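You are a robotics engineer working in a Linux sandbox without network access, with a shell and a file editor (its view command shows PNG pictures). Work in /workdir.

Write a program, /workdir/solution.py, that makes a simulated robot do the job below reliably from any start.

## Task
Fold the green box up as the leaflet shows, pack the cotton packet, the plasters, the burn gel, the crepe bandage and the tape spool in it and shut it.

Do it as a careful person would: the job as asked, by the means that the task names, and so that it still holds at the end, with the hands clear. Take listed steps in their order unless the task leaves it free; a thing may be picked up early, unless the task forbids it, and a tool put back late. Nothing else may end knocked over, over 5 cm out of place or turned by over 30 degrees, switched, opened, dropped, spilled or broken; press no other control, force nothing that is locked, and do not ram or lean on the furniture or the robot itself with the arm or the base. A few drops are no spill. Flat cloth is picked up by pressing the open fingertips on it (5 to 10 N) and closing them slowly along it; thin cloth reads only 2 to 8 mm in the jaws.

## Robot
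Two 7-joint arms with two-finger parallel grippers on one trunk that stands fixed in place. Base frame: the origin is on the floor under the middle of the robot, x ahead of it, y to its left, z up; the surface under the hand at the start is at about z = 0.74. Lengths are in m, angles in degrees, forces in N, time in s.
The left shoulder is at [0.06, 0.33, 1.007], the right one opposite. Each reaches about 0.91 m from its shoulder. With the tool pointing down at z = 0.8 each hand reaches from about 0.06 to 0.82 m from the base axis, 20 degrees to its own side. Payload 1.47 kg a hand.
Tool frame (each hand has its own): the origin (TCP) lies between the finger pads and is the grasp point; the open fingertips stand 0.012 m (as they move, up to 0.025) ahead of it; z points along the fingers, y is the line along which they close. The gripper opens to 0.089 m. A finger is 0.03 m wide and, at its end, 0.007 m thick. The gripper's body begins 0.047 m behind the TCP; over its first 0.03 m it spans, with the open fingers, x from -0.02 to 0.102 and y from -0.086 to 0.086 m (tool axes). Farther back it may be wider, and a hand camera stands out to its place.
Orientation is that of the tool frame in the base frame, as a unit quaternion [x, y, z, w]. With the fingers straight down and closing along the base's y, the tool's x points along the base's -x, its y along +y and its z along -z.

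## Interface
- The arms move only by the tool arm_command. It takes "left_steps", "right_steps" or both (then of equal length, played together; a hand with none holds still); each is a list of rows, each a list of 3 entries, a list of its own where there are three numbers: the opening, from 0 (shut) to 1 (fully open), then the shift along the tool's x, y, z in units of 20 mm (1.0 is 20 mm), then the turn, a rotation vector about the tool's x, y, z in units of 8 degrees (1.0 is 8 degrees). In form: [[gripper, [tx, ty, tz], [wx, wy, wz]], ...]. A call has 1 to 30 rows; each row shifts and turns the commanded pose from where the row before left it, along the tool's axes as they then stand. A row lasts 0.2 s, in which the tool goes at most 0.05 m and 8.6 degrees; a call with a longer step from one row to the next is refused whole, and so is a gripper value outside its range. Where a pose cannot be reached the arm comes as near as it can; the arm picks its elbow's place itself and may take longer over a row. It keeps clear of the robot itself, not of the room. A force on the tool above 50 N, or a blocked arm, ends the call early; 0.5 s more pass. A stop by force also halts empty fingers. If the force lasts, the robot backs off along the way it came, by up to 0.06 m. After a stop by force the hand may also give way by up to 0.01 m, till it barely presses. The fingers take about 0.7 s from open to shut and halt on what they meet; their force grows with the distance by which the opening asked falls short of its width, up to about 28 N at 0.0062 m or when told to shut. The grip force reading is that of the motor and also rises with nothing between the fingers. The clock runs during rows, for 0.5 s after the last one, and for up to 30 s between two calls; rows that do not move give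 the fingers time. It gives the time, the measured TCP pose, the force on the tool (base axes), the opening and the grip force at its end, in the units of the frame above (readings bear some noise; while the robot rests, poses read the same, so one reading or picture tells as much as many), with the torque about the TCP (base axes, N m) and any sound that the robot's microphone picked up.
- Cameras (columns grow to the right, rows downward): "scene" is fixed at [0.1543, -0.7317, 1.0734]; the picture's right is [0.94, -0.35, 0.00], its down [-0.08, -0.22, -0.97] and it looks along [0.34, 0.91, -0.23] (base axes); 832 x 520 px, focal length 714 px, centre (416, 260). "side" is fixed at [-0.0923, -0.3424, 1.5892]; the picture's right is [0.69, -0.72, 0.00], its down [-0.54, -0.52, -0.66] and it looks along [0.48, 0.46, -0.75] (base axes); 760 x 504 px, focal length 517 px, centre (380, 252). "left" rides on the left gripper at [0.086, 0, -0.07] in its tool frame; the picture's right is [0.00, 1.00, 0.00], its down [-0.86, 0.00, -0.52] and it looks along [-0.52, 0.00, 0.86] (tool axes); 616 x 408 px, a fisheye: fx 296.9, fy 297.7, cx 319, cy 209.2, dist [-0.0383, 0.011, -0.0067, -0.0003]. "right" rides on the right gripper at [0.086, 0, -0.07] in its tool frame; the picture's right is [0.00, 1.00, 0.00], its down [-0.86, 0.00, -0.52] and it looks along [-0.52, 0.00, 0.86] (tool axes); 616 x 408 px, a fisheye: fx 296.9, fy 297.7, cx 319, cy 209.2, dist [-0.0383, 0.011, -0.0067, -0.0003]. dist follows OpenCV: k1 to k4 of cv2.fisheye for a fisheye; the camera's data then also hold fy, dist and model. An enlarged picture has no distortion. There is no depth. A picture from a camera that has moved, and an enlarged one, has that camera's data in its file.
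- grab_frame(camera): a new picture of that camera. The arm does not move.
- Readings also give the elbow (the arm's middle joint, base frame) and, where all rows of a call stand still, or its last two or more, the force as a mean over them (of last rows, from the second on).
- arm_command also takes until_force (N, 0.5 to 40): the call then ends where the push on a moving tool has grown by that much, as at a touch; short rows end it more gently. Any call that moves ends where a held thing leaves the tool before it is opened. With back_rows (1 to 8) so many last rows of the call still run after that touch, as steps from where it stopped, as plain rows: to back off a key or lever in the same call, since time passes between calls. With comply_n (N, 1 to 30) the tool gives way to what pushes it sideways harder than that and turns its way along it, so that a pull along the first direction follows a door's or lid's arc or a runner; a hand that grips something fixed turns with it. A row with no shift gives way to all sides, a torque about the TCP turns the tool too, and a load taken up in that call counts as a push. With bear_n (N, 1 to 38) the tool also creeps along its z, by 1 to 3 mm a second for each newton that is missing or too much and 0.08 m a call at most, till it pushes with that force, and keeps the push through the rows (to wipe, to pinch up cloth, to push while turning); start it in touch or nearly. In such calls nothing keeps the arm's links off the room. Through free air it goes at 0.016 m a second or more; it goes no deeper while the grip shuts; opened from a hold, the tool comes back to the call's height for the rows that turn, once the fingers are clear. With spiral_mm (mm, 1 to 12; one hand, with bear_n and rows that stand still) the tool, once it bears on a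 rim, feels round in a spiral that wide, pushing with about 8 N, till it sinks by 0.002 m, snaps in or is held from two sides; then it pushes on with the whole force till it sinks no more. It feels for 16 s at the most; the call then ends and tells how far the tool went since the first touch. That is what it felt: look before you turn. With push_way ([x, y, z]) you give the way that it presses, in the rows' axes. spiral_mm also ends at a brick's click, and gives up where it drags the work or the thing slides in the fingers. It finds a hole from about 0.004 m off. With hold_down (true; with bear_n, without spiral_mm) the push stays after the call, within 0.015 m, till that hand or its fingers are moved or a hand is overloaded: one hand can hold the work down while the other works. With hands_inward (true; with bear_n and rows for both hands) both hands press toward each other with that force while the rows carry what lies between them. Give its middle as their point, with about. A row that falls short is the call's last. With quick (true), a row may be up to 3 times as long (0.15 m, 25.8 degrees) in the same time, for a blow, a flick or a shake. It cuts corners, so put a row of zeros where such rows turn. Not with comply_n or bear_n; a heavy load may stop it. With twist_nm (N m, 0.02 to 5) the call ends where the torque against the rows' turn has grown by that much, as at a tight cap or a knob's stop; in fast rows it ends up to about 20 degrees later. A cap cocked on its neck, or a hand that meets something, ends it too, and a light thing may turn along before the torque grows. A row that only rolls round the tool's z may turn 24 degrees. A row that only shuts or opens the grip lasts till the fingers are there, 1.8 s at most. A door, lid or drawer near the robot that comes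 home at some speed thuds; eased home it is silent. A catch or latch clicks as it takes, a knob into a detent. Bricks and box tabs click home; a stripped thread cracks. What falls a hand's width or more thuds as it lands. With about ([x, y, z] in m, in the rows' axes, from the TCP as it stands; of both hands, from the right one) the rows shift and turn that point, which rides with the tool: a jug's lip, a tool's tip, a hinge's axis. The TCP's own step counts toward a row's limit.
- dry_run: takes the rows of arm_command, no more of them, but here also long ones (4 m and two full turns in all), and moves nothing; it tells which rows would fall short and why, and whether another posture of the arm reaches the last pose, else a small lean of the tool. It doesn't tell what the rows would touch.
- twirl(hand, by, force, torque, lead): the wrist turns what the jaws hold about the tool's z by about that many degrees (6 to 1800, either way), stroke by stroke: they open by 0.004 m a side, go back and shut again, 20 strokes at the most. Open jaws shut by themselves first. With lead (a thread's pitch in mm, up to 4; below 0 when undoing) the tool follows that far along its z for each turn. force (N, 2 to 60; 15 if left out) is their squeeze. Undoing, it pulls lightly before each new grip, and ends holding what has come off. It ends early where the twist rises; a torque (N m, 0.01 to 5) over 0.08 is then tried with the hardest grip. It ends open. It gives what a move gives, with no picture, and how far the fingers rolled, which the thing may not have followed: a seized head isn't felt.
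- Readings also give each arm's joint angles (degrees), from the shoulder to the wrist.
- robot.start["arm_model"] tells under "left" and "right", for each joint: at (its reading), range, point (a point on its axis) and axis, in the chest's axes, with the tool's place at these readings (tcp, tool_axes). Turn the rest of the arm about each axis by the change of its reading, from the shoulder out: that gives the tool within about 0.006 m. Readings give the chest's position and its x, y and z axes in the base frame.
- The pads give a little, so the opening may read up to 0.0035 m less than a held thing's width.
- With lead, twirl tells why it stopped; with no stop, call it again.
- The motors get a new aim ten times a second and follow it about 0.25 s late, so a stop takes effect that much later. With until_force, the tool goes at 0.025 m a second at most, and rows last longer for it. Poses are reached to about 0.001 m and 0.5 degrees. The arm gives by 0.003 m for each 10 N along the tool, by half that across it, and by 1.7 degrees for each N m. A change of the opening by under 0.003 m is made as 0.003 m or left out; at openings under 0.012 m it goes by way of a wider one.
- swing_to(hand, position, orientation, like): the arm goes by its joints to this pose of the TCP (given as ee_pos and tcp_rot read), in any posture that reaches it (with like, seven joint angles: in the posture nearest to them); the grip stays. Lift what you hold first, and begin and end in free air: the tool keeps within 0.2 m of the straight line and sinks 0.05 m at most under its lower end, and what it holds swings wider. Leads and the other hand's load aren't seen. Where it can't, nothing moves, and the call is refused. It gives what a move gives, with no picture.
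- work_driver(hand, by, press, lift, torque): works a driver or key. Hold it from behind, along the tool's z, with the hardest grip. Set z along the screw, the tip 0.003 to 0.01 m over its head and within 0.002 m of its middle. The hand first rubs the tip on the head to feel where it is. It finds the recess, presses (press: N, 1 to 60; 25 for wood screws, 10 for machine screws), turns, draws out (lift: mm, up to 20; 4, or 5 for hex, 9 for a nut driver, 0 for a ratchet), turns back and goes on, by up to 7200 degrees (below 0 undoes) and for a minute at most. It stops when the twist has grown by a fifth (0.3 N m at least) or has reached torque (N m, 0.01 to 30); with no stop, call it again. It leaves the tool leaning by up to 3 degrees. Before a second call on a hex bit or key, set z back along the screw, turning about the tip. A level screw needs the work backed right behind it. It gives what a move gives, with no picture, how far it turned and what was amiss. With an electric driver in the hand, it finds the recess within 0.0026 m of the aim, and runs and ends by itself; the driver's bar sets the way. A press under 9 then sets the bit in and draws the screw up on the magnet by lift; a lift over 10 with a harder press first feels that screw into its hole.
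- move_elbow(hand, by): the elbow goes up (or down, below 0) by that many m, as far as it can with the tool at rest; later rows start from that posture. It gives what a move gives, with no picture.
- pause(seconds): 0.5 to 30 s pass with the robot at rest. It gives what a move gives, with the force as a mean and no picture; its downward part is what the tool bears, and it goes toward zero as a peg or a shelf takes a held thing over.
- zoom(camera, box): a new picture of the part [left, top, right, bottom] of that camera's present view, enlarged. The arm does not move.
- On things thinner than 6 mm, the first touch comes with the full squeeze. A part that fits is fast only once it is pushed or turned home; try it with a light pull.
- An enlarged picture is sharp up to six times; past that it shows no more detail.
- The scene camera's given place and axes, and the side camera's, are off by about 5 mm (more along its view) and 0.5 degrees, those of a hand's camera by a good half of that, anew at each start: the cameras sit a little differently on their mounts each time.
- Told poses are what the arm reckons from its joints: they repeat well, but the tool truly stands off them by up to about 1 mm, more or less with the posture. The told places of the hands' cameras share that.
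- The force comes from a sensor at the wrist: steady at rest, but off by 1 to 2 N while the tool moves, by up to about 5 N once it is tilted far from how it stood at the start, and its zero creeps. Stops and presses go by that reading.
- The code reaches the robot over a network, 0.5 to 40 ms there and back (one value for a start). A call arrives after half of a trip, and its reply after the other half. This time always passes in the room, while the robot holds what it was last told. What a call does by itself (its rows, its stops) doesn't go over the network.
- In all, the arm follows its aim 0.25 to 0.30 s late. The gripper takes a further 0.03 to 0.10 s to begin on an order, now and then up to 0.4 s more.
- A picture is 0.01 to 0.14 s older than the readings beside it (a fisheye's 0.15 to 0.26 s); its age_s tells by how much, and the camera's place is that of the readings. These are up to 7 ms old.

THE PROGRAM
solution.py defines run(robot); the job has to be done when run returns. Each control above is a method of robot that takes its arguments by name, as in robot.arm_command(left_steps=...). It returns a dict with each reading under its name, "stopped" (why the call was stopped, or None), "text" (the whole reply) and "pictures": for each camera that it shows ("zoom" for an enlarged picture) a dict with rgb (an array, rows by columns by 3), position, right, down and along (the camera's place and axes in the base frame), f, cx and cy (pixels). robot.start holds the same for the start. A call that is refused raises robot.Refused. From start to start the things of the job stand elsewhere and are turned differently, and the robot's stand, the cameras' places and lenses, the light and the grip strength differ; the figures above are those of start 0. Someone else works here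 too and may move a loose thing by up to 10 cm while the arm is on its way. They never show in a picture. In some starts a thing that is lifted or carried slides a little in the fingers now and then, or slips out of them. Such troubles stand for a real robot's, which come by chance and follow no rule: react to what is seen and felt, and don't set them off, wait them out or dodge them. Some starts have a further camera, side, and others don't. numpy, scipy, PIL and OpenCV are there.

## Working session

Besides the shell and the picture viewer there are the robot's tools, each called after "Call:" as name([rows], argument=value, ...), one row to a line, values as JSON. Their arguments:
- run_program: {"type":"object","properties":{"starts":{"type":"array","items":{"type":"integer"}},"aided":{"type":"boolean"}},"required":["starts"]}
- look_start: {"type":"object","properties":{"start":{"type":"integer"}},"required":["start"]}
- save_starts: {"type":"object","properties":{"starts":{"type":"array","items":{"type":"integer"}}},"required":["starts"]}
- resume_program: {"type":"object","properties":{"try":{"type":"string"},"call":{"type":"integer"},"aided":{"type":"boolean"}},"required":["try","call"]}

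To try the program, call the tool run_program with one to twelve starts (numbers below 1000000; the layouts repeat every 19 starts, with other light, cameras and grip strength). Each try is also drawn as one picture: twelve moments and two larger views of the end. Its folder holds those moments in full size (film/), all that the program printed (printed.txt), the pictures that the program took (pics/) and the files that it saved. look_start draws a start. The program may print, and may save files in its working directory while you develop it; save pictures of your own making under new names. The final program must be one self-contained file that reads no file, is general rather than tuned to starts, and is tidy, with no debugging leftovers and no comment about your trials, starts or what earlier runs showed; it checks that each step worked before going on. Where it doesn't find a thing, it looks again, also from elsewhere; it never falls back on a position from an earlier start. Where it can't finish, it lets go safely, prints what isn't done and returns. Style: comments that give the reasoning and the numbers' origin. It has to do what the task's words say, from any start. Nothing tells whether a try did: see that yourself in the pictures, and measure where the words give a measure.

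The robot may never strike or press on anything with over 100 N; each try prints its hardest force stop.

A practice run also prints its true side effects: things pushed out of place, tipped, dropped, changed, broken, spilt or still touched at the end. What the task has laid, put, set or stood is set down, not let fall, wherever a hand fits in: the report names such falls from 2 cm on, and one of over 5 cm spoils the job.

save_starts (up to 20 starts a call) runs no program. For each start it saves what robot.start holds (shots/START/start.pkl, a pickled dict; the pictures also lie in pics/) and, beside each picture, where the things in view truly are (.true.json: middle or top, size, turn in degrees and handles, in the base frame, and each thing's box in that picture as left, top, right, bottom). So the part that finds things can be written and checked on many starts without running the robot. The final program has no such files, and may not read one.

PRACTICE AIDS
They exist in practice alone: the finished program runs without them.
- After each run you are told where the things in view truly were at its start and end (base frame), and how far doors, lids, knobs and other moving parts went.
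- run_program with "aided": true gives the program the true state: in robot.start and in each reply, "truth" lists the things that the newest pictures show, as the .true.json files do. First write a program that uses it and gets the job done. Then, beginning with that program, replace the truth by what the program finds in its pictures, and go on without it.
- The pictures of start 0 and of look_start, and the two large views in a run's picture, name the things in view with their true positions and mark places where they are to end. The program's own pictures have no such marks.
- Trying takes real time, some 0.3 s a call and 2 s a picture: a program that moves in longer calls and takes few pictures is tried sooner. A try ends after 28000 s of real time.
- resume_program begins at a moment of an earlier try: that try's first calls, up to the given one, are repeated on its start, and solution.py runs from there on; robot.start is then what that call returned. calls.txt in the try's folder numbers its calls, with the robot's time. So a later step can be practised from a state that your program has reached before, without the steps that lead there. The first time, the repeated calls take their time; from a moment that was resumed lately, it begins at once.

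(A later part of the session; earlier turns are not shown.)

```bash
cd /workdir && cat src/p7*.py
```

```text
# ---------------------------------------------------------------------------------------------------------------
# Packing and shutting

# A perfect match scores 1 and a plain patch of the good's colour 0.3; from a little over that it earns a closer look.
FOUND, LIKELY = 0.55, 0.4
HOVER = 100.0  # the tips' height for a close look and for empty ways
GRIP_DEPTH = 12.0  # how far the tips reach down a good's flanks: deeper, the knuckles would meet the walls
# (x, y, height, yaw) of the right hand, from which its camera covers its side of the table; None stands for the box.
LOOKOUTS = ((450, -110, 200, -180), None, (420, -120, 200, -90), (360, 20, 220, -180), (420, -260, 220, -180))


def lid_point(slope, distance, above=CARD / 2):
    """(u, z) of a point of the lid, that far from its crease, when the lid points at slope (180 is shut).

    Pushed from behind, lid and back wall rise nearly as one till the wall stands.
    """
    wall = min(slope, np.interp(slope, [41, 105], [41, 90]))
    return np.array([HALF_DEPTH, CARD / 2]) + WALL * heading(wall) + distance * heading(slope) + above * heading(slope - 90)


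class Packer(Folder):
    def __init__(self, robot):
        super().__init__(robot)
        self.grey = None  # the table's colour in the right camera; too little of the table shows in its close views
        self.attempts = dict.fromkeys(GOODS, 0)

    def park_left(self):
        """Keep the left hand where it sees the box and leaves the right one room over all of it."""
        if self.aim(LEFT)[1] < 220:
            self.travel({LEFT: pose(0, 240, 170, OUTWARD, opening=OPEN)})

    def look_down(self, x, y, z, yaw, short=0):
        """The right camera's view of a place, from that high and that far short of it. The box has a quarter less light."""
        self.park_left()
        table = self.state["table"]
        self.arms.travel({RIGHT: np.array([x - short, y, table + z, yaw, 0, 0, 20 if short else OPEN])}, table + HOVER)
        self.arms.pause(0.5)
        self.arms.settle([RIGHT])
        if self.grey is None:
            self.grey = self.arms.view(RIGHT).grey
        return self.arms.view(RIGHT, self.grey * (0.75 if self.floor_at(x, y) == CARD else 1))

    def look_into_box(self):
        view = self.look_down(self.state["x"], self.state["y"], 130, self.state["yaw"] - AHEAD)
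        self.look()
        self.park_left()
        return view

    def find_in_box(self, view, good, reach):
        return find_good(view, self.state, good.ways_to_lie(), CARD, (self.state["x"], self.state["y"]), reach)

    def box_place(self, x, y, turn=0):
        return self.to_box(np.array([x, y, 0, turn, 0, 0, 0]))[[0, 1, 3]]

    def floor_at(self, x, y):
        return CARD if (np.abs(self.box_place(x, y)[:2]) < (HALF_DEPTH, HALF_WIDTH)).all() else BOARD

    def straighten_arm(self):
        """The right elbow wanders outward with each good, so it is brought back, away from the box."""
        x, y, height, yaw = LOOKOUTS[0]
        self.arms.travel({RIGHT: np.array([x, y, TABLE + height, yaw, 0, 0, OPEN])}, TABLE + HOVER)
        self.arms.swing(RIGHT, self.arms.aim[RIGHT])

    def search_good(self, good):
        """Look for a good over the table, in the box and from further places, and take a close look at what seems to be it.

        Returns that close view, the good's place and turn, and the good as it lies.
        """
        self.straighten_arm()
        for lookout in LOOKOUTS:
            if lookout:
                score, x, y, *_ = find_good(self.look_down(*lookout), self.state, good.ways_to_lie(), BOARD, lookout[:2], 260)
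            else:
                score, x, y, *_ = self.find_in_box(self.look_into_box(), good, 110)
            for _ in range(3):
                if score < LIKELY:
                    break
                seen = x, y
                view = self.look_down(x, y, HOVER, -AHEAD, 55)  # the camera is nearly over it then, and the hand's shadow off it
                score, x, y, turn, guise = find_good(view, self.state, good.ways_to_lie(), self.floor_at(x, y), seen, 130)
                if score > FOUND and np.hypot(x - seen[0], y - seen[1]) < 20:
                    return view, x, y, turn, guise
        raise Mishap("it is nowhere to be seen")

    def touch_top(self, name):
        """Find a good and feel for its top, since it may lie on anything. Returns it as it lies, and the hand's pose there."""
        def on_middle(z):
            u, v, yaw = self.box_place(x, y, turn)
            yaw = (yaw + 285) % 180 - 285  # of the two yaws that fit, the one that keeps the camera away from the lid
            if good.is_round():  # any yaw fits, so later attempts try others
                yaw = (good.slot[2] if self.floor_at(x, y) == CARD else -90) - 45 * (self.attempts[name] // 3)
            return pose(u, v, z, yaw, opening=max(good.width - 24, 0))

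        view, x, y, turn, good = self.search_good(GOODS[name])
        self.move(RIGHT, [on_middle(HOVER), on_middle(WALL + 15)], speed=120)
        if self.move(RIGHT, on_middle(14), speed=10, until_force=2):  # between the board's height and the lowest good's
            raise Mishap("it is no longer where it was")

        # With the top's height known, the picture tells better where it lies and which way up.
        top = self.here(RIGHT)[2]
        _, x, y, turn, good = max(find_good(view, self.state, [guise], top - guise.height, (x, y), 20)
                                  for guise in GOODS[name].ways_to_lie())
        return good, on_middle(top)

    def poise(self, top):
        """Rise to 10 mm over a good's top and take up that pose there, leaving the jaws time to follow."""
        above = shifted(top, z=10)
        self.move(RIGHT, [shifted(self.aim(RIGHT), z=above[2] - self.aim(RIGHT)[2]), above, above, above], speed=60)

    def blocked_side(self):
        """Which finger (1 or -1 along the closing line) has come down on something, by the torque of pressing on it."""
        light = self.arms.torque(RIGHT)
        self.move(RIGHT, shifted(self.here(RIGHT), z=-2))
        return np.sign((light - self.arms.torque(RIGHT)) @ tool_axes(*self.arms.aim[RIGHT][3:6])[:, 0])

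    def straddle(self, top, opening):
        """Lower the open jaws round a good. If a finger is blocked, edge away from that side, or draw the good away by its top."""
        wide = shifted(top, opening=opening)
        for _ in range(3):
            self.poise(wide)
            self.move(RIGHT, shifted(wide, z=-GRIP_DEPTH), speed=12, until_force=3)
            if self.here(RIGHT)[2] < top[2] - GRIP_DEPTH / 2:
                return
            away = -self.blocked_side() * tool_axes(top[3])[:2, 1]
            wide = shifted(wide, *3 * away)
        self.poise(top)
        self.move(RIGHT, [shifted(top, *way * away, -3) for way in (0, 0, 28)], speed=20)
        self.let_go(RIGHT)
        raise Mishap("the fingers found no room beside it")

    def pick(self, name):
        """Take a good across its width. Returns it as it lay, and the pose in which it was taken."""
        good, top = self.touch_top(name)
        inside = (np.abs(top[:2]) < (HALF_DEPTH, HALF_WIDTH)).all()
        self.straddle(top, good.width + (9 if inside else 15))  # the box is cramped
        if good.height > WALL - 5:  # on edge it is too tall for the lid: topple it, away from the nearest wall
            across = tool_axes(top[3])[:2, 1]
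            self.move(RIGHT, shifted(self.aim(RIGHT), *across * np.sign(across @ top[:2]) * (-45 if inside else 45)), speed=40)
            raise Mishap("it stood on edge")
        for opening in good.width + np.arange(6, -13, -3):  # by feel, in the jaws' smallest steps: the goods crush easily
            self.move(RIGHT, shifted(self.aim(RIGHT), opening=opening))
            if self.arms.reading["right_grasp_force"] > 2.5:  # empty jaws at rest read under 1 N
                self.loaded = True
                return good, self.aim(RIGHT)
        raise Mishap("the jaws closed on nothing")

    def carry(self, way, speed=150, **options):
        if not self.move(RIGHT, way, speed=speed, carrying=True, **options) and LOST_LOAD in self.arms.reading["stopped"]:
            self.loaded = False
            raise Mishap("it slipped out of the fingers")

    def is_held(self, good):
        """Whether the good's top shows between the pads, which hide its rim and take nearly half of the light."""
        x, y, z = self.arms.aim[RIGHT][:3]
        foot = z - self.state["table"] + GRIP_DEPTH - good.height
        return find_good(self.arms.view(RIGHT, 0.55 * self.grey), self.state, [good], foot, (x, y), 16)[0] > 0.3

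    def lower(self, z):
        """Lower the hand till it or its load touches, as it should with the tips at z. Returns how much too early it did."""
        near, beyond = (shifted(self.aim(RIGHT), z=z + above - self.aim(RIGHT)[2]) for above in (8, -4))
        self.carry([near, *blend(near, beyond, 6)], speed=25, until_force=3)
        return self.here(RIGHT)[2] - z

    def release(self):
        self.loaded = False
        self.move(RIGHT, shifted(self.aim(RIGHT), opening=self.aim(RIGHT)[6] + 8))  # there is room for no more
        self.move(RIGHT, shifted(self.aim(RIGHT), z=HOVER - self.aim(RIGHT)[2]), speed=100)

    def withdraw(self):
        with suppress(Mishap):
            if self.loaded:
                self.lower(4)
                self.release()
        self.loaded = False
        super().withdraw()

    def stowed(self):
        """name: (u, v) of the goods in the box that keep two cards' thickness off the walls, for the flap and the wings."""
        view, places = self.look_into_box(), {}
        for name in GOODS:
            score, *place, good = self.find_in_box(view, GOODS[name], 80)
            u, v, turn = self.box_place(*place)
            half_u, half_v = np.abs(about_z(0 if good.is_round() else turn)[:2, :2]) @ (good.length / 2, good.width / 2)
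            if score > FOUND and u - half_u > -64 and u + half_u < 75 and abs(v) + half_v < 88:
                places[name] = np.array([u, v])
        return places

    def is_packed(self, name):
        """Whether a good lies near its place. Each further attempt is a risk, so it eases what counts as near."""
        off = np.abs(self.stowed().get(name, np.inf) - np.array(GOODS[name].slot[:2]))
        return (off < 8 * self.attempts[name]).all()

    def pack(self, name):
        """Carry a good just over the others to the box, lift it over the wall abreast of its place and set it down."""
        def holding(u, v, foot, yaw=GOODS[name].slot[2]):
            return pose(u, v, foot + good.height - GRIP_DEPTH, yaw, opening=taken[6])

        if self.attempts[name] > 3 and self.is_packed(name):  # it has slipped into the box, and gives the fingers no room
            return True
        self.attempts[name] += 1
        good, taken = self.pick(name)
        low, high = BOARD + 36, WALL + CARD + 12  # its foot passes about 12 mm over the other goods, and over the wall
        beside = -HALF_WIDTH - good.width / 2 - 30  # where a knuckle still clears the wall
        outside = taken[1] < beside - 20
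        self.carry(holding(*taken[:2], low if outside else high, taken[3]))
        if outside:
            self.carry(holding(good.slot[0], beside - 20, low))
        self.look()
        self.park_left()
        if self.is_held(good):
            if outside:
                self.carry(holding(good.slot[0], beside, high))
            for dodge in ((0, 0), (-6, 0), (6, 0), (0, -6), (0, 6)):  # it may have slid in the jaws, or a neighbour lie askew
                self.carry([holding(*self.aim(RIGHT)[:2], high), holding(*np.add(good.slot[:2], dodge), high)])
                if self.lower(holding(0, 0, CARD)[2]) < GRIP_DEPTH:  # sagging in the jaws explains no more than that
                    self.release()
                    return self.is_packed(name)
        self.carry([holding(*self.aim(RIGHT)[:2], high), holding(*taken[:2], high, taken[3])])
        raise Mishap("it is not held well enough to go into its place")

    def make_room(self):
        """Open the jaws between the cotton and the plasters, so that they leave room for the gel and two fingers."""
        between = pose(-22, -6, HOVER, -AHEAD)
        self.look_into_box()
        self.move(RIGHT, between)
        if self.lower(12) > 0:
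            raise Mishap("the lane is blocked")
        self.move(RIGHT, [shifted(self.aim(RIGHT), opening=opening) for opening in (12, 22, 30, 36, 41, 41, 25)])
        self.move(RIGHT, shifted(between, opening=25), speed=100)
        return len(self.stowed()) >= 2

    def tidy(self):
        """Setting one good down may have pushed another: put right what is out of place."""
        strays = sorted(GOODS.keys() - self.stowed().keys())
        if strays:
            self.pack(strays[0])
        return not strays

    def shut(self):
        """Swing the lid over, pinch its flap inward till it clears the inner wall, and press the lid down."""
        def on_lid(slope, lean, opening, inset, back=0):
            if slope - lean < 90:  # the lid still overhangs, so its far crease bears on the pad
                u, z = lid_point(slope, LID)
                return pose(u + back, 5, z + 1, 270, (-lean, 0), opening, (0, opening / 2, -inset))
            u, z = lid_point(slope, LID - inset)
            return far_pad(u + back, z + 1, lean, opening, v=5)

        def swinging(slope, back=0):
            return on_lid(slope, np.interp(slope, [60, 110], [-25, -6]), np.interp(slope, [45, 70], [55, 80]), 26, back)

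        def on_flap(slope, flap):
            return lid_point(slope, LID, 0) + 29 * heading(slope + flap) + CARD / 2 * heading(slope + flap - 90)

        def pinching(slope, tip):
            """The far fingertip on the lid, 40 mm from the flap's crease, and the near one at tip."""
            across = lid_point(slope, LID - 40) - tip
            return on_lid(slope, np.degrees(np.arctan2(across[1], across[0])), np.linalg.norm(across), 40, 5)

        corner = pose(-84, -82, WALL + CARD, -AHEAD, (-12, -42))  # on the front wall's end, clear of lid and left hand
        start = self.state["back wall"] + self.state["lid"]
        crease = (HALF_DEPTH, CARD / 2) + WALL * heading(self.state["back wall"]) + LID * heading(start)
        behind = far_pad(crease[0] + 20, crease[1] - 15, -10, 75, v=5)
        self.straighten_arm()
        self.approach({LEFT: shifted(behind, z=75), RIGHT: shifted(corner, z=24)})
        self.hold(RIGHT, corner, 26)

        self.expect({"back wall": 50, "lid": 45, "flap": 60}, 6)  # where the lid springs back to if the flap does not hold
        du, dz = crease - lid_point(start, LID, 0)  # a lid that has sprung back starts off the arc
        self.move(LEFT, [behind, *(shifted(swinging(slope), u=du * share, z=dz * share)
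                                   for slope, share in np.linspace((start, 1), (150, 0), 15))], speed=80)
        # The flap's edge passes behind the wall from 99 degrees on; the pinch loses about 7 degrees by slip.
        tuck = [on_lid(150, -8, 80, 40, 5), *(pinching(slope, on_flap(slope, flap)) for slope, flap in
                                              ((150, 50), (150, 75), (150, 92), (150, 109), (158, 109), (165, 109)))]
        self.move(LEFT, tuck, speed=30, turn=20)
        if self.force(LEFT)[2] < 5:  # 1 N if the flap hangs free, 9 N if it has come down on the wall
            # The near finger leaves the flap just over the wall's top, while the far one takes the lid on down.
            self.move(LEFT, [*(pinching(slope, (u, WALL + 8)) for slope, u in ((166.5, -64), (168, -69), (170, -78), (172, -91))),
                             *(on_lid(slope, 0, 80, 40, -3) for slope in (176, 179))], speed=40, turn=25)
            self.move(LEFT, shifted(self.aim(LEFT), z=max(WALL + CARD - self.here(LEFT)[2], -5)))  # flush with the walls
            self.arms.pause(5)
            self.let_go(LEFT)
        else:
            self.move(LEFT, tuck[::-1], speed=60)
        self.move(LEFT, [swinging(slope, 10) for slope in range(155, 69, -17)], speed=120)  # so a lid that follows is led back
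        self.let_go(RIGHT)
        self.travel({hand: watching(hand) for hand in HANDS})
        self.look([{"back wall": 88, "lid": lid, "flap": 88} for lid in (92, 86, 80)]
                  + [{"back wall": wall, "lid": lid, "flap": 60} for wall in (30, 40, 50) for lid in range(0, 61, 6)])
        return self.state["back wall"] + self.state["lid"] > 177

    def plan(self):
        packing = [(f"packing the {name}", self.pack, name) for name in GOODS]
        return [*super().plan(), *packing[:2], ("making room for the burn gel", self.make_room), *packing[2:],
                ("checking the packed goods", self.tidy), ("shutting the lid", self.shut)]


def run(robot):
    packer = Packer(robot)
    plan = packer.plan()
    try:
        packer.find_blank()
        while plan:
            packer.insist(*plan[0])
            del plan[0]
        print("The box is folded, packed and shut.")
    except (GiveUp, Mishap, robot.Refused) as reason:
        print(f"Stopped: {reason}. Not done: {'; '.join(step[0] for step in plan)}.")
        packer.withdraw()
```

```bash
cd /workdir && cat src/p2*.py src/p3*.py; cat b.py; ls runs/115_start1004 runs/115_start1004/film; head -60 runs/115_start1004/calls.txt | cut -c1-200
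```

```text
# ---------------------------------------------------------------------------------------------------------------
# Seeing the box: its model is fitted to the outline of the green in the hand cameras' pictures.

# How far a hand camera may sit off its told place (along its axes) and be turned (about them), as told.
MOUNT_SPREAD = (3.0, 3.0, 4.0, 0.4, 0.4, 0.4)
MOUNTS = {(hand, k): spread for hand in HANDS for k, spread in enumerate(MOUNT_SPREAD)}


def sample(image, pixels):
    """The image at a grid of pixel positions; zero outside it."""
    return cv2.remap(image, np.clip(pixels, -9, 9999).astype(np.float32), None, cv2.INTER_LINEAR)


class View:
    """A hand camera's picture, with what is green in it and what the hands hide."""

    def __init__(self, hand, picture, hand_poses, grey=None):
        self.hand = hand
        self.eye = np.asarray(picture["position"]) * 1000
        self.axes = np.array([picture["right"], picture["down"], picture["along"]])
        self.centre = np.array([picture["cx"], picture["cy"]]) - 0.5
        self.focal = np.array([picture["f"], picture["fy"]])
        self.distortion = picture["dist"]
        self.clear = 1 - self.hidden(picture["rgb"].shape[:2], hand_poses).astype(np.float32)

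        # Most pale pixels show the grey table, which gives the colour cast and the exposure: it becomes 1, 1, 1.
        rgb = cv2.GaussianBlur(picture["rgb"].astype(np.float32), (0, 0), 0.8)
        pale = rgb[(rgb.min(2) > 0.7 * rgb.max(2)) & (rgb.min(2) > 50)]
        self.grey = grey if grey is not None else np.median(pale, axis=0) if len(pale) else np.float32(128)
        self.rgb = rgb / self.grey

        # The card has about 0.4 of its green in red and 0.65 in blue, in light and shade alike.
        red, green, blue = self.rgb.transpose(2, 0, 1)
        self.excess = np.maximum(np.minimum(green - red, 2 * (green - blue)), 0)
        self.green = self.excess / (green + 0.06)
        card, other = self.green > 0.2, (self.green < 0.1) & (green > 0.25)
        self.vote = (card.astype(np.float32) - other) * self.clear

    def bent(self, angle):
        """The fisheye's radius, in focal lengths, for a ray that far off its axis (radians)."""
        return angle * np.polyval([*self.distortion[::-1], 1], np.minimum(angle, 1.4) ** 2)

    def hidden(self, shape, hand_poses, step=4, margin=3):
        """The pixels whose rays meet a hand, with a margin for the camera's unknown mounting error."""
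        flat = (np.mgrid[step / 2:shape[0]:step, step / 2:shape[1]:step][::-1].transpose(1, 2, 0) - self.centre) / self.focal
        radius = np.linalg.norm(flat, axis=2, keepdims=True) + 1e-9
        angles = np.linspace(0, 1.6, 80)
        angle = np.interp(radius, self.bent(angles), angles)
        rays = np.dstack([flat / radius * np.sin(angle), np.cos(angle)]) @ self.axes
        hit = np.zeros(rays.shape[:2], bool)
        for hand, pose in hand_poses.items():
            axes, blocks = tool_axes(*pose[3:6]), hand_blocks(pose[6])
            eye, along = (self.eye - pose[:3]) @ axes, rays @ axes + 1e-9
            for low, high in blocks[:CAMERA_BLOCK] if hand == self.hand else blocks:
                a, b = (low - margin - eye) / along, (high + margin - eye) / along
                hit |= np.maximum(a, b).min(2) > np.maximum(np.minimum(a, b).max(2), 0)
        return cv2.resize(hit.astype(np.float32), shape[::-1]) > 0

    def project(self, points, state):
        mount = np.array([state[self.hand, k] for k in range(6)])
        local = ((points - self.eye) @ self.axes.T - mount[:3]) @ rotation(mount[3:])
        radius = np.linalg.norm(local[..., :2], axis=-1, keepdims=True) + 1e-9
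        return self.centre + self.focal * local[..., :2] / radius * self.bent(np.arctan2(radius, local[..., 2:]))

    def outlines(self, state):
        """The panels' outlines in the picture, one after another in one array."""
        return self.project(np.vstack(list(faces(state, self.eye).values())), state)

    def cover(self, outlines):
        """The pixels that the box covers; the seams between its faces are closed."""
        mask = np.zeros(self.clear.shape, np.uint8)
        for outline in np.split(outlines, PANEL_ENDS[:-1]):
            cv2.fillPoly(mask, [np.round(outline * 8).astype(np.int32)], 1, shift=3)
        return cv2.morphologyEx(mask, cv2.MORPH_CLOSE, np.ones((5, 5), np.uint8)).astype(np.float32)


PANEL_ENDS = np.cumsum([len(outline) for outline in OUTLINES.values()])
NEXT_POINT = np.concatenate([np.roll(part, -1) for part in np.split(np.arange(PANEL_ENDS[-1]), PANEL_ENDS[:-1])])


def edge_middles(outlines):
    return (outlines + outlines[NEXT_POINT]) / 2


def match_edges(view, state, reach):
    """Look up to reach pixels across the model's silhouette for the place where the green ends.

    Returns the pieces of outline that are in plain view, their normals, the places found, and which were found.
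    """
    outlines = view.outlines(state)
    cover, middles, along = view.cover(outlines), edge_middles(outlines), outlines[NEXT_POINT] - outlines
    normals = along[:, ::-1] * (1, -1) / (np.linalg.norm(along, axis=1, keepdims=True) + 1e-9)

    def across(image, offsets):
        return sample(image, middles[:, None] + normals[:, None] * np.asarray(offsets, float)[:, None])

    # Of a panel that is seen edge-on, the brown cut edge shows rather than a face, so keep away from it.
    clear = view.clear.copy()
    for (name, (axes, origin)), outline in zip(panel_frames(state).items(), np.split(outlines, PANEL_ENDS[:-1])):
        sight = axes[:, :2] @ OUTLINES[name].mean(0) + origin - view.eye
        if abs(sight @ axes[:, 2]) < 0.12 * np.linalg.norm(sight):
            cv2.polylines(clear, [np.round(outline).astype(np.int32)], True, 0, 5)

    behind, ahead = across(cover, [-2, 2]).T
    normals *= np.sign(behind - ahead)[:, None]
    in_view = (np.abs(behind - ahead) > 0.7) & (across(clear, [-5, 0, 5]).min(1) > 0.99)
    in_view &= across(view.rgb[..., 1].copy(), [4])[:, 0] > 0.12  # black is outside the lens's circle

    offsets = np.arange(-reach, reach + 0.1, 0.25)
    fall = across(view.excess, offsets - 1) - across(view.excess, offsets + 1)
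    fall *= (across(view.green, offsets - 2) > 0.2) & (across(view.green, offsets + 3) < 0.15)
    fall *= across(clear, offsets + 2) * np.exp(-(offsets / reach) ** 2 / 2)
    near_peak = np.abs(offsets - offsets[fall.argmax(1), None]) < 2
    weight = np.maximum(fall - 0.7 * fall.max(1, keepdims=True), 0) * near_peak
    places = middles + normals * (weight @ offsets / (weight.sum(1) + 1e-9))[:, None]
    return np.flatnonzero(in_view), normals[in_view], places[in_view], fall.max(1)[in_view] > 0.01


def fit(views, state, spreads, reaches=(16, 12, 8, 6, 5, 5)):
    """Adjust the entries named in spreads (each with its expected error) till the outlines agree.

    Gauss-Newton with Cauchy weights, so that a panel that stands otherwise than thought does not drag the rest.
    Returns the new state and the share of the visible silhouette that lies within two pixels of a green edge.
    """
    keys, scale = list(spreads), np.array(list(spreads.values()))
    start, change = np.array([state[key] for key in keys], float), np.zeros(len(spreads))

    def changed(by):
        return {**state, **dict(zip(keys, start + by * scale))}

    def misses(by):
        return np.concatenate([((edge_middles(view.outlines(changed(by)))[pieces] - places) * normals).sum(1)
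                               for view, (pieces, normals, places, _) in zip(views, matches)])

    for reach in reaches:
        matches = [match_edges(view, changed(change), reach) for view in views]
        found = np.concatenate([match[3] for match in matches])
        if found.sum() < 30:
            return state, 0.0
        miss = misses(change)
        slopes = np.array([(misses(change + 0.001 * unit) - miss) / 0.001 for unit in np.eye(len(keys))])
        step = np.zeros(len(keys))
        for _ in range(5):
            weighted = slopes * found / (1 + ((miss + step @ slopes) / (reach / 6)) ** 2)
            step = -np.linalg.solve(weighted @ slopes.T + np.eye(len(keys)), weighted @ miss + change)
        change = change + step
    return changed(change), float(np.mean(found & (np.abs(misses(change)) < 2)))


def table_grid(xs, ys, z):
    """Points of a level plane, x along the columns and y along the rows."""
    x, y = np.meshgrid(xs, ys)
    return np.dstack([x, y, np.full(x.shape, z)])


def search_place(views, state, turns, cell=4.0):
    """The place and yaw, anywhere in reach, at which the model's silhouette covers most green and least else.

    Picture and silhouette are both laid out on the table's plane, where moving the box only shifts the pattern.
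    That is exact for the flat blank and near enough for a standing one, which gains by a second round.
    """
    span = np.arange(-360, 361, cell)
    xs, ys = np.arange(150, 701, cell), np.arange(-300, 501, cell)
    field = table_grid(np.arange(xs[0] + span[0], xs[-1] + span[-1] + 1, cell),
                       np.arange(ys[0] + span[0], ys[-1] + span[-1] + 1, cell), state["table"])
    scores = np.zeros((len(turns), len(ys), len(xs)))
    for view in views:
        pattern = np.zeros((len(span), len(span)), np.float32)
        for face in faces(state, view.eye).values():
            rays = face - view.eye
            shadow = view.eye[:2] + rays[:, :2] * (state["table"] - view.eye[2]) / np.minimum(rays[:, 2:], -1)
            cv2.fillPoly(pattern, [np.round((shadow - (state["x"], state["y"]) - span[0]) / cell).astype(np.int32)], 1)
        votes = sample(view.vote, view.project(field, state))
        for score, turn in zip(scores, turns):
            turned = cv2.warpAffine(pattern, cv2.getRotationMatrix2D((len(span) // 2,) * 2, -turn, 1), pattern.shape)
            score += cv2.matchTemplate(votes, turned, cv2.TM_CCORR)
    turn, row, column = np.unravel_index(scores.argmax(), scores.shape)
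    return {**state, "x": xs[column], "y": ys[row], "yaw": state["yaw"] + turns[turn]}


def search_angles(views, state, others):
    """The state, or one of the other guesses at some creases' angles if its silhouette matches clearly better."""
    guesses = [state, *({**state, **other} for other in others)]
    scores = np.array([sum((view.cover(view.outlines(guess)) * view.vote).sum() for view in views) for guess in guesses])
    scores[0] += 150  # pixels: a thin line along an edge is no evidence
    return guesses[scores.argmax()]


# ---------------------------------------------------------------------------------------------------------------
# Seeing the goods: the pattern of each one's top is matched in a picture laid out on the plane of that top.

BOARD = 9.0  # the thickness of the board that the goods lie on; each pick checks it by touch

# Colours as (hue, its tolerance, least and most saturation, least brightness against the table's).
BLUE, ORANGE, RED = (223, 25, 0.25, 1, 0.85), (14, 10, 0.43, 1, 0.85), (353, 11, 0.4, 1, 0.72)
TAN, WHITE = (34, 28, 0.1, 0.26, 0.25), (0, 360, -1, 0.22, 1.15)


class Good(NamedTuple):
    length: float
    width: float
    height: float
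    colour: tuple
    band: float  # the share of the top's width that has this colour, along one edge or round the rim
    level: float  # the height at which its outline shows: less than its own if its flanks look like its top
    slot: tuple  # where it is set down in the box: u, v and the hand's yaw
    tumbled: tuple = ()  # (width, height) upside down or on a side, as it may lie after a fall

    def is_round(self):
        return self.length == self.width

    def ways_to_lie(self):
        """The good upright, and tumbled, when it shows little but its colour."""
        return [self, *(self._replace(width=width, height=height, level=self.level * height / self.height, band=1.0)
                        for width, height in self.tumbled)]


# The goods' own sizes and print, and a layout that fits them all on the box's floor.
# The long goods lie side by side in front, 7 mm clear of the inner wall for the lid's flap, the round ones behind.
# A finger takes up 17 mm, so pads keep 21 mm off the side walls, and behind they turn away from the gel's end.
GOODS = {
    "cotton packet": Good(77, 51, 24, BLUE, 0.35, 20, (-21, 46, -180), ((51, 24), (24, 51))),
    "plasters": Good(70, 42, 20, ORANGE, 0.35, 20, (-24, -51, -180), ((42, 20), (20, 42))),
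    "burn gel": Good(94, 28, 22, RED, 0.35, 22, (-11, -6, -170), ((28, 22), (22, 28))),
    "crepe bandage": Good(42, 42, 25, TAN, 1.0, 21, (46, 49, 12), ((25, 42),)),
    "tape spool": Good(48, 48, 18, BLUE, 0.48, 18, (43, -49, -20)),
}


def likeness(hsv, colour):
    """From 0 to 1, how well each pixel has this colour."""
    hue, tolerance, pale, full, dim = colour
    off = np.abs((hsv[..., 0] - hue + 180) % 360 - 180)
    margins = ((tolerance - off) / 6, (hsv[..., 1] - pale) / 0.06, (full - hsv[..., 1]) / 0.06, (hsv[..., 2] - dim) / 0.25)
    return np.clip(np.array(margins) + 0.5, 0, 1).prod(0).astype(np.float32)


def patterns(good, turn, cell):
    """(colour, weights) pairs that reward the colour where the top has it and fine it in a 5 mm seam around."""
    span = np.arange(-(good.length // cell * 0.6 // 1) - 4, good.length // cell * 0.6 // 1 + 5) * cell
    along, across, _ = (table_grid(span, span, 0) @ about_z(turn)).transpose(2, 0, 1)
    if good.is_round():
        outside = np.hypot(along, across) - good.width / 2
        parts = [(good.colour, (outside < 0) & (outside >= -good.band * good.width / 2))]
    else:
        outside = np.maximum(np.abs(along) - good.length / 2, np.abs(across) - good.width / 2)
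        band = (outside < 0) & (across < (good.band - 0.5) * good.width)
        parts = [(good.colour, band), (WHITE, (outside < 0) & ~band)][:2 if good.band < 1 else 1]
    seams = [(outside < 5) & ~region for _, region in parts]
    return [(colour, np.float32(region / region.sum() - 0.7 * seam / seam.sum())) for (colour, region), seam in zip(parts, seams)]


def match_good(view, state, good, floor, centre, reach, cell, turns):
    """The best (score, x, y, turn) for a good that stands at height floor within reach of centre."""
    count = int(reach / cell) + len(patterns(good, 0, cell)[0][1]) // 2
    span = np.arange(-count, count + 1) * cell
    pixels = view.project(table_grid(centre[0] + span, centre[1] + span, state["table"] + floor + good.level), state)
    hsv = cv2.cvtColor(sample(view.rgb, pixels), cv2.COLOR_RGB2HSV)
    maps = {colour: likeness(hsv, colour) for colour in (good.colour, WHITE)}
    turns = turns[:1] if good.is_round() else turns
    parts = np.array([[cv2.matchTemplate(maps[colour], weights, cv2.TM_CCORR) for colour, weights in patterns(good, turn, cell)]
                      for turn in turns])
    scores = np.maximum(parts, 0).prod(1) ** (1 / parts.shape[1])  # a geometric mean, so one colour alone is no match
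    # The peak can be flat-topped, so take the middle of its top.
    best = np.array(np.unravel_index(scores.argmax(), scores.shape))
    top = np.argwhere(scores > scores.max() - 0.02)
    turn, row, column = top[(np.abs(top - best) <= (3, 6, 6)).all(1)].mean(0)
    return (scores.max(), centre[0] + (column - int(reach / cell)) * cell, centre[1] + (row - int(reach / cell)) * cell,
            np.interp(turn, range(len(turns)), turns))


def find_good(view, state, guises, floor, centre, reach):
    """The best (score, x, y, turn, guise): for each guise a coarse match over all turns, then a fine one round it."""
    results = []
    for good in guises:
        _, x, y, turn = match_good(view, state, good, floor, centre, reach, 2.0, np.arange(-180, 180, 8.0))
        results.append((*match_good(view, state, good, floor, (x, y), 8, 0.8, turn + np.arange(-10, 11, 2.0)), good))
    return max(results)


"""b.py [run step] [NAME=value ...]: build solution.py with the harness; 'b.py final' builds it without"""
import sys,glob,py_compile
s=''.join(open(f).read() for f in sorted(glob.glob('/workdir/src/p*.py')))
a=[x for x in sys.argv[1:] if '=' not in x]
if a!=['final']:
    s+=open('/workdir/dev/harness.py').read()
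    if a:
        d=sorted(glob.glob(f'/workdir/runs/{a[0]}*'))[0]
        r=[x for x in map(eval,open(d+'/steps.txt')) if x['k']==int(a[1])][0]
        s+=f'RESUME={r!r}\n'; print(d,r['what'],'call',r['n'])
    for x in sys.argv[1:]:
        if '=' in x: s+=(open(x[5:]).read() if x.startswith('file=') else x)+'\n'
open('/workdir/solution.py','w').write(s.rstrip()+'\n'); py_compile.compile('/workdir/solution.py',doraise=True)
runs/115_start1004:
calls.txt
film
film.png
pics
printed.txt
solution.py

runs/115_start1004/film:
00_0s.png
01_22s.png
02_40s.png
03_57s.png
04_83s.png
05_100s.png
06_112s.png
07_141s.png
08_167s.png
09_202s.png
10_237s.png
11_266s.png
1 3.9 s swing_to
2 8.1 s swing_to
3 9.1 s arm_command
4 10.1 s pause
5 10.1 s grab_frame
6 10.1 s grab_frame
7 15.9 s arm_command
8 16.9 s pause
9 16.9 s grab_frame
10 17.0 s grab_frame
11 22.5 s arm_command
12 23.5 s pause
13 23.5 s grab_frame
14 23.6 s grab_frame
15 27.2 s arm_command
16 28.2 s pause
17 28.2 s grab_frame
18 28.3 s grab_frame
19 30.1 s arm_command
20 31.1 s arm_command
21 31.8 s arm_command
22 32.7 s arm_command
23 33.4 s arm_command
24 34.1 s arm_command
25 36.3 s arm_command
26 38.4 s arm_command
27 40.5 s arm_command
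28 41.7 s arm_command
29 42.7 s pause
30 42.7 s grab_frame
31 42.8 s grab_frame
32 46.2 s arm_command
33 47.2 s pause
34 47.2 s grab_frame
35 47.3 s grab_frame
36 49.1 s arm_command
37 50.2 s arm_command
38 50.9 s arm_command
39 51.6 s arm_command
40 52.4 s arm_command
41 54.1 s arm_command
42 54.8 s arm_command
43 55.5 s arm_command
44 56.5 s arm_command
45 57.4 s arm_command
46 58.3 s arm_command
47 60.2 s arm_command
48 67.1 s arm_command
49 77.6 s pause
50 79.3 s arm_command
51 81.4 s arm_command
52 82.6 s arm_command
53 83.6 s pause
54 83.6 s grab_frame
55 83.7 s grab_frame
56 87.5 s arm_command
57 88.5 s pause
58 88.5 s grab_frame
59 88.6 s grab_frame
60 90.5 s arm_command
```

```bash
cd /workdir && cat dev/harness.py && cat st.sh mv.sh && python3 b.py STOP_AFTER=7 TRIES=2
```

```text
# ======================= development harness =======================
import json, time
LOG=open('log.txt','w'); MOVES=open('moves.txt','w'); STEPS=open('steps.txt','w'); LOOKS=open('looks.txt','w')
RESUME=None; SETTLE=False; STOP_AFTER=None; TRIES=None; SNAP=(); ERR=None; ERRN=999
def fmt(*a): return ' '.join(str(np.round(x,1).tolist()) if isinstance(x,(np.ndarray,float,np.floating)) else str(x) for x in a).replace(', ',',').replace('-0.0,','0,').replace('.0,',',').replace('.0]',']')
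def log(*a): print(fmt(*a),file=LOG,flush=True); print(fmt(*a),file=MOVES,flush=True)
_print=print
def print(*a,**k):
    _print(*a,**k)
    if 'file' not in k: log('>>',*[str(x)[:200] for x in a])
AB=lambda n:''.join(w[0] for w in n.split()).upper() if ' ' in n else n.upper()
TN=lambda n:'green box '+n.replace('wing','lid wing').replace('flap','lid flap')
def plain(x):
    if isinstance(x,dict): return {k:plain(v) for k,v in x.items()}
    if isinstance(x,(list,tuple)): return type(x)(plain(v) for v in x)
    return x.tolist() if hasattr(x,'tolist') else x
class Spy:
    def __init__(s,r): s.r=r; s.start=r.start; s.Refused=r.Refused; s.n=0; s.T={}; s.seen={}; s.job=None; s.note(r.start); s.low={}; s.moved={}
    def note(s,r):
        for t in r.get('truth',[]):
            o=s.T.get(t['name'])
            if o and 'centre' in t and 'centre' in o and (t['name'] in GOODS or t['name'] in ('goods board',)):
                d=np.subtract(t['centre'],o['centre'])*1000
                if np.abs(d).max()>12: _print(fmt('   moved',t['name'],d,t.get('tilt')),file=MOVES,flush=True)
            s.T[t['name']]=t; s.seen[t['name']]=s.n
    def __getattr__(s,name):
        def call(**k):
            r=getattr(s.r,name)(**k); s.n+=1; s.note(r); j=s.job
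            if name in('arm_command','swing_to') and j:
                old=j.arms.reading; j.arms.reading=r; out=[]
                for h in HANDS:
                    q=np.array(r[SIDE[h]+'_joint angles']); m=np.minimum(q-[-175,-116,-175,-3,-175,-95,-175],np.array([175,118,175,181,175,178,175])-q)
                    a=j.arms.aim[h]; j.arms.aim[h]=np.r_[a[:6],k[SIDE[h]+'_steps'][-1][0]*OPEN if SIDE[h]+'_steps' in k else a[6]]
                    if SIDE[h]+'_steps' in k or k.get('hand')==SIDE[h]: out+=[SIDE[h][0].upper(),j.here(h)[:3],'F',j.force(h),f"g{j.arms.width(h):.1f}/{r[SIDE[h]+'_grasp_force']}",'J'+str(q.round().astype(int).tolist())]
                    elif np.abs(j.force(h)).max()>3: out+=['other',j.force(h),'J'+str(q.round().astype(int).tolist())]
                    j.arms.aim[h]=a
                    if (m<[12,12,12,2,12,12,12]).any() and s.low.get(h)!=j.k: s.low[h]=j.k; log('JOINT',s.n,SIDE[h],q.round())
                j.arms.reading=old
                for n in PANELS:
                    t=s.T.get(TN(n),{}).get('now')
                    if t is not None and abs(t-s.moved.get(n,0))>2.5: out.append(f'{AB(n)}={t:.0f}'); s.moved[n]=t
                if j.k==10:
                    a,b,c=(s.T.get(TN(n),{}).get('now',0) for n in ('front wall','wall top','inner wall'))
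                    if a+b+c>250: out+=['tab',WALL*heading(a)*(-1,1)+WALL_TOP*heading(a+b)*(-1,1)+INNER_WALL*heading(a+b+c)*(-1,1),np.array([a,b,c]),[s.n-s.seen[TN(n)] for n in ('front wall','wall top','inner wall')]]
                t=s.T.get('green box',{})
                if 'centre' in t:
                    b=np.r_[np.array(t['centre'])*1000-(0,0,741),t['yaw']+90]
                    if np.abs(b-s.moved.get('box',0)).max()>1.5: out+=['box',b]; s.moved['box']=b
                _print(fmt(f'#{s.n}',r['clock'],*out,(r['stopped'] or '')[11:70]),file=MOVES,flush=True)
            if r.get('heard'): log('   heard',s.n,r['heard'])
            return r
        return call
_view=Arms.view
def view(s,hand,grey=None):
    v=_view(s,hand,grey); v.n=s.robot.n; v.poses={h:s.measured(h) for h in HANDS}; j=s.robot.job
    _print(repr(plain(dict(n=v.n,hand=hand,k=j.k,poses=v.poses,state=j.state,creases=j.creases,eye=v.eye,truth={n:{**t,'age':v.n-s.robot.seen[n]} for n,t in s.robot.T.items()}))),file=LOOKS,flush=True)
    return v
Arms.view=view
_fit=fit; AGREE=[0]
def fit(*a,**k):
    r=_fit(*a,**k); AGREE[0]=r[1]; return r
_fg=find_good
def find_good(view,state,guises,floor,centre,reach):
    import sys; r=_fg(view,state,guises,floor,centre,reach); who=sys._getframe(1).f_code.co_name
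    if who!='stowed' or r[0]>.42: log('  '+{'search_good':'hover' if reach==130 else 'search','is_held':'held','stowed':'stowed?'}.get(who,'top'),int(100*r[0]),np.array(r[1:4]),r[4][1:3],float(floor))
    return r
class Done(Exception): pass
class Dev(Packer):
    k=0
    def report(s,tag):
        r=s.arms.robot; T=r.T; st=s.state; out=[]; fr=panel_frames(st)
        if 'green box' in T and 'centre' in T['green box']:
            E=[fr['floor'][1]-np.array(T['green box']['centre'])*1000] if r.n-r.seen['green box']<4 else []
            for n in ('back wall','front wall','left side','right side')[:1 if st['tipped'] else 4]:
                if r.n-r.seen.get(TN(n),-9)<4 and 'pivot' in T[TN(n)]: E.append(fr[n][0][:,:2]@PANELS[n][1]+fr[n][1]-np.array(T[TN(n)]['pivot'])*1000)
            if E: out+=['err',np.r_[np.mean(E,0)[:2],st['yaw']-T['green box']['yaw']-90]]
        for n in PANELS:
            t=T.get(TN(n),{}).get('now') if r.n-r.seen.get(TN(n),-9)<4 else None
            if abs(st[n]-s.la.get(n,0))>4 or (t is not None and abs(t-st[n])>4): out.append(f"{AB(n)}={st[n]:.0f}"+(f"({t:.0f})" if t is not None else '')); s.la[n]=st[n]
        log(' ',tag,r.n,np.array([st['x'],st['y'],st['yaw']]).round(),f'q{AGREE[0]:.2f}',*out)
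    def look(s,*a,**k):
        try: super().look(*a,**k)
        finally: s.report('look')
        s.la['n']=s.la.get('n',0)+1
        if ERR is not None and s.la['n']<=ERRN:
            for key,e in zip(('x','y','yaw'),ERR): s.state[key]+=e
    def find_blank(s):
        if RESUME: return
        super().find_blank(); s.report('blank'); log('  mounts',np.array([s.state[k] for k in MOUNTS]))
    def snap(s,name,cams=('scene','side'),rad=220):
        r=s.arms.robot; ims=[]
        for c in cams:
            try: p=r.start['pictures'].get(c) or r.grab_frame(camera=c)['pictures'][c]
            except r.Refused: continue
            d=s.to_base(pose(30,0,40,0))[:3]/1000-p['position']; z=d@p['along']
            x,y=p['cx']+p['f']*(d@p['right'])/z,p['cy']+p['f']*(d@p['down'])/z; q=p['f']*rad/1000/z; H,W=p['rgb'].shape[:2]
            i=r.zoom(camera=c,box=[int(b) for b in (max(x-q,0),max(y-q*.7,0),min(x+q,W),min(y+q*.7,H))])['pictures']['zoom']['rgb']
            ims.append(cv2.resize(i,(int(i.shape[1]*400/i.shape[0]),400),interpolation=cv2.INTER_AREA))
        cv2.imwrite(f's{r.n:03d}_{name}.jpg',((np.hstack(ims)[...,::-1]/255.)**0.65*255).astype(np.uint8))
    def insist(s,what,step,*a,**k):
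        s.k+=1
        if RESUME and s.k<RESUME['k']: return
        if STOP_AFTER and s.k>STOP_AFTER: raise Done
        extra={n:v for n,v in vars(s).items() if n not in('arms','views','la','k','grey')}
        _print(repr(plain(dict(k=s.k,what=what,n=s.arms.robot.n,aim=s.arms.aim,zero=s.arms.zero,extra=extra))),file=STEPS,flush=True)
        log(s.k,what,'#%d'%s.arms.robot.n,'t%.0f'%s.arms.reading['clock'])
        if TRIES: k['tries']=TRIES
        try: super().insist(what,step,*a,**k)
        except GiveUp: s.snap('fail'); raise
        if s.k in SNAP: s.snap(str(s.k))
_run=run; _Packer=Packer
def run(robot):
    global Packer
    spy=Spy(robot)
    def make(r):
        j=Dev(r); j.la={}; spy.job=j
        if RESUME:
            vars(j).update(RESUME['extra']); spy.n=RESUME['n']
            j.arms.aim={h:np.array(v) for h,v in RESUME['aim'].items()}; j.arms.zero={h:np.array(v) for h,v in RESUME['zero'].items()}
            if SETTLE: j.arms.settle(HANDS)
        return j
    Packer=make; t0=time.time()
    try: _run(spy)
    except Done: pass
    log('end',spy.n,'real %.0f'%(time.time()-t0))
#!/bin/bash
# st.sh run step [lines]: the moves of one step
d=$(ls -d /workdir/runs/$1* | head -1); awk -v k=$2 '/^[0-9]+ /{on=($1==k)} on' $d/moves.txt | sed 's/ J\[[^]]*\]//g; s/^\(#[0-9]*\) [0-9.]* /\1 /' | cut -c1-200 | head -${3:-100}
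#!/bin/bash
# mv.sh run from to [j]
d=$(ls -d /workdir/runs/$1* | head -1); awk -v a=$2 -v b=$3 '/^#/{n=substr($1,2)+0} n>=a&&n<=b' $d/moves.txt | if [ -z "$4" ]; then sed 's/ J\[[^]]*\]//g'; else cat; fi | cut -c1-230
```

View /workdir/runs/115_start1004/film.png

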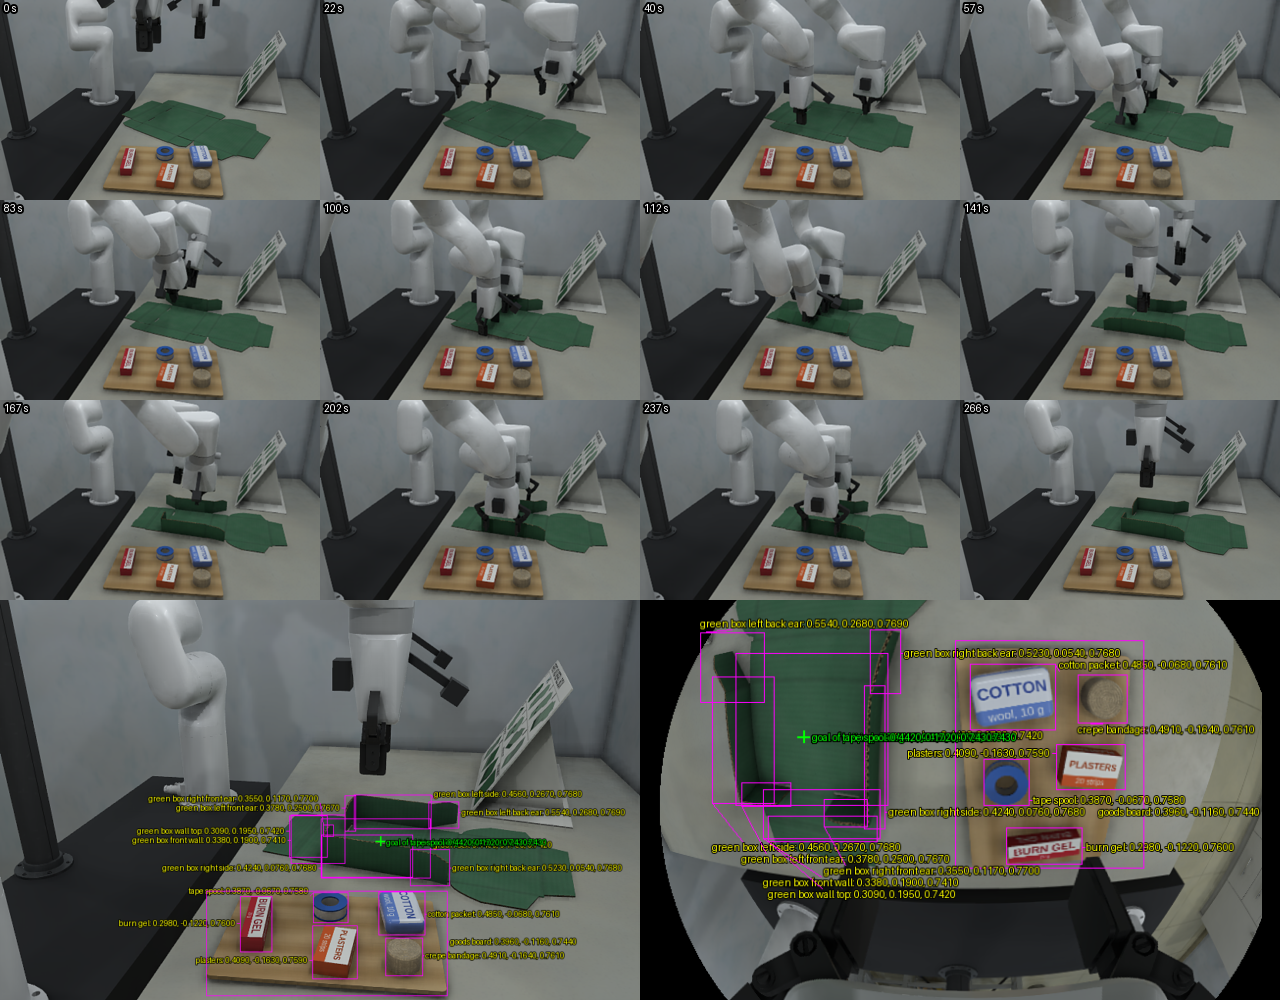

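Call:
run_program(starts=[1004], aided=true)

```text
start 1004: the program ran to its end; ended at 197 s after 136 calls; force stops 0; side effects: none; picture: runs/116_start1004/film.png
truly, at the start (base frame, m): green box middle [0.388, 0.188, 0.741], turned -118.0 degrees; cotton packet middle [0.485, -0.068, 0.761], turned -78.0 degrees; green box inside top [0.39, 0.187, 0.743], turned -118.0 degrees; plasters middle [0.409, -0.163, 0.759], turned -92.0 degrees; burn gel middle [0.298, -0.122, 0.76], turned -82.0 degrees; crepe bandage middle [0.491, -0.164, 0.761], turned -86.0 degrees; tape spool middle [0.387, -0.067, 0.758], turned -86.0 degrees; green box back wall middle [0.479, 0.139, 0.741], turned to -0.0 degrees (shut 90.0, open 0.0); green box left back ear middle [0.536, 0.248, 0.741], turned to 0.0 degrees (shut 90.0, open 0.0); green box left side middle [0.446, 0.297, 0.741], turned to -0.0 degrees (shut 90.0, open 0.0); goods board middle [0.396, -0.116, 0.744], turned -86.0 degrees; green box lid middle [0.566, 0.093, 0.741], turned to -0.0 degrees (shut 90.0, open 0.0); green box left lid wing middle [0.621, 0.191, 0.741], turned to 0.0 degrees (shut 90.0, open 0.0); green box front wall middle [0.297, 0.236, 0.741], turned to -0.0 degrees (shut 90.0, open 0.0); green box right back ear middle [0.421, 0.031, 0.741], turned to 0.0 degrees (shut 90.0, open 0.0); green box right side middle [0.33, 0.079, 0.741], turned to 0.0 degrees (shut 90.0, open 0.0)
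truly, at the end (base frame, m): green box middle [0.438, 0.175, 0.742], turned -97.0 degrees; cotton packet middle [0.485, -0.068, 0.761], turned -78.0 degrees; green box inside top [0.44, 0.175, 0.743], turned -97.0 degrees; plasters middle [0.409, -0.163, 0.759], turned -92.0 degrees; burn gel middle [0.298, -0.122, 0.76], turned -82.0 degrees; crepe bandage middle [0.491, -0.164, 0.761], turned -86.0 degrees; tape spool middle [0.387, -0.067, 0.758], turned -86.0 degrees; green box left side middle [0.45, 0.27, 0.768], turned to 91.9 degrees (shut 90.0, open 0.0); green box right side middle [0.425, 0.08, 0.768], turned to 91.8 degrees (shut 90.0, open 0.0); green box left front ear middle [0.373, 0.25, 0.767], turned to 87.6 degrees (shut 90.0, open 0.0); green box right front ear middle [0.356, 0.119, 0.767], turned to 88.9 degrees (shut 90.0, open 0.0); green box right back ear middle [0.522, 0.053, 0.768], turned to -29.4 degrees (shut 90.0, open 0.0); green box left back ear middle [0.55, 0.272, 0.769], turned to -30.4 degrees (shut 90.0, open 0.0); green box front wall middle [0.335, 0.188, 0.741], turned to 0.0 degrees (shut 90.0, open 0.0); green box back wall middle [0.54, 0.161, 0.742], turned to -0.0 degrees (shut 90.0, open 0.0); goods board middle [0.396, -0.116, 0.744], turned -86.0 degrees
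truly, parts that move: green box back wall turns from 90 (shut) to 0 (open) degrees: -0 at the start, -0 to -0 on the way, -0 at the end; green box left back ear turns from 90 (shut) to 0 (open) degrees: 0 at the start, -58.7 to 0 on the way, -30.4 at the end; green box left side turns from 90 (shut) to 0 (open) degrees: -0 at the start, -0 to 154.8 on the way, 91.9 at the end; green box lid turns from 90 (shut) to 0 (open) degrees: -0 at the start, -0 to -0 on the way, 0 at the end; green box left lid wing turns from 90 (shut) to 0 (open) degrees: 0 at the start, 0 to 0.1 on the way, 0.1 at the end; green box front wall turns from 90 (shut) to 0 (open) degrees: -0 at the start, -0 to -0 on the way, 0 at the end; green box right back ear turns from 90 (shut) to 0 (open) degrees: 0 at the start, -55.9 to 0 on the way, -29.4 at the end; green box right side turns from 90 (shut) to 0 (open) degrees: 0 at the start, 0 to 154 on the way, 91.8 at the end
```

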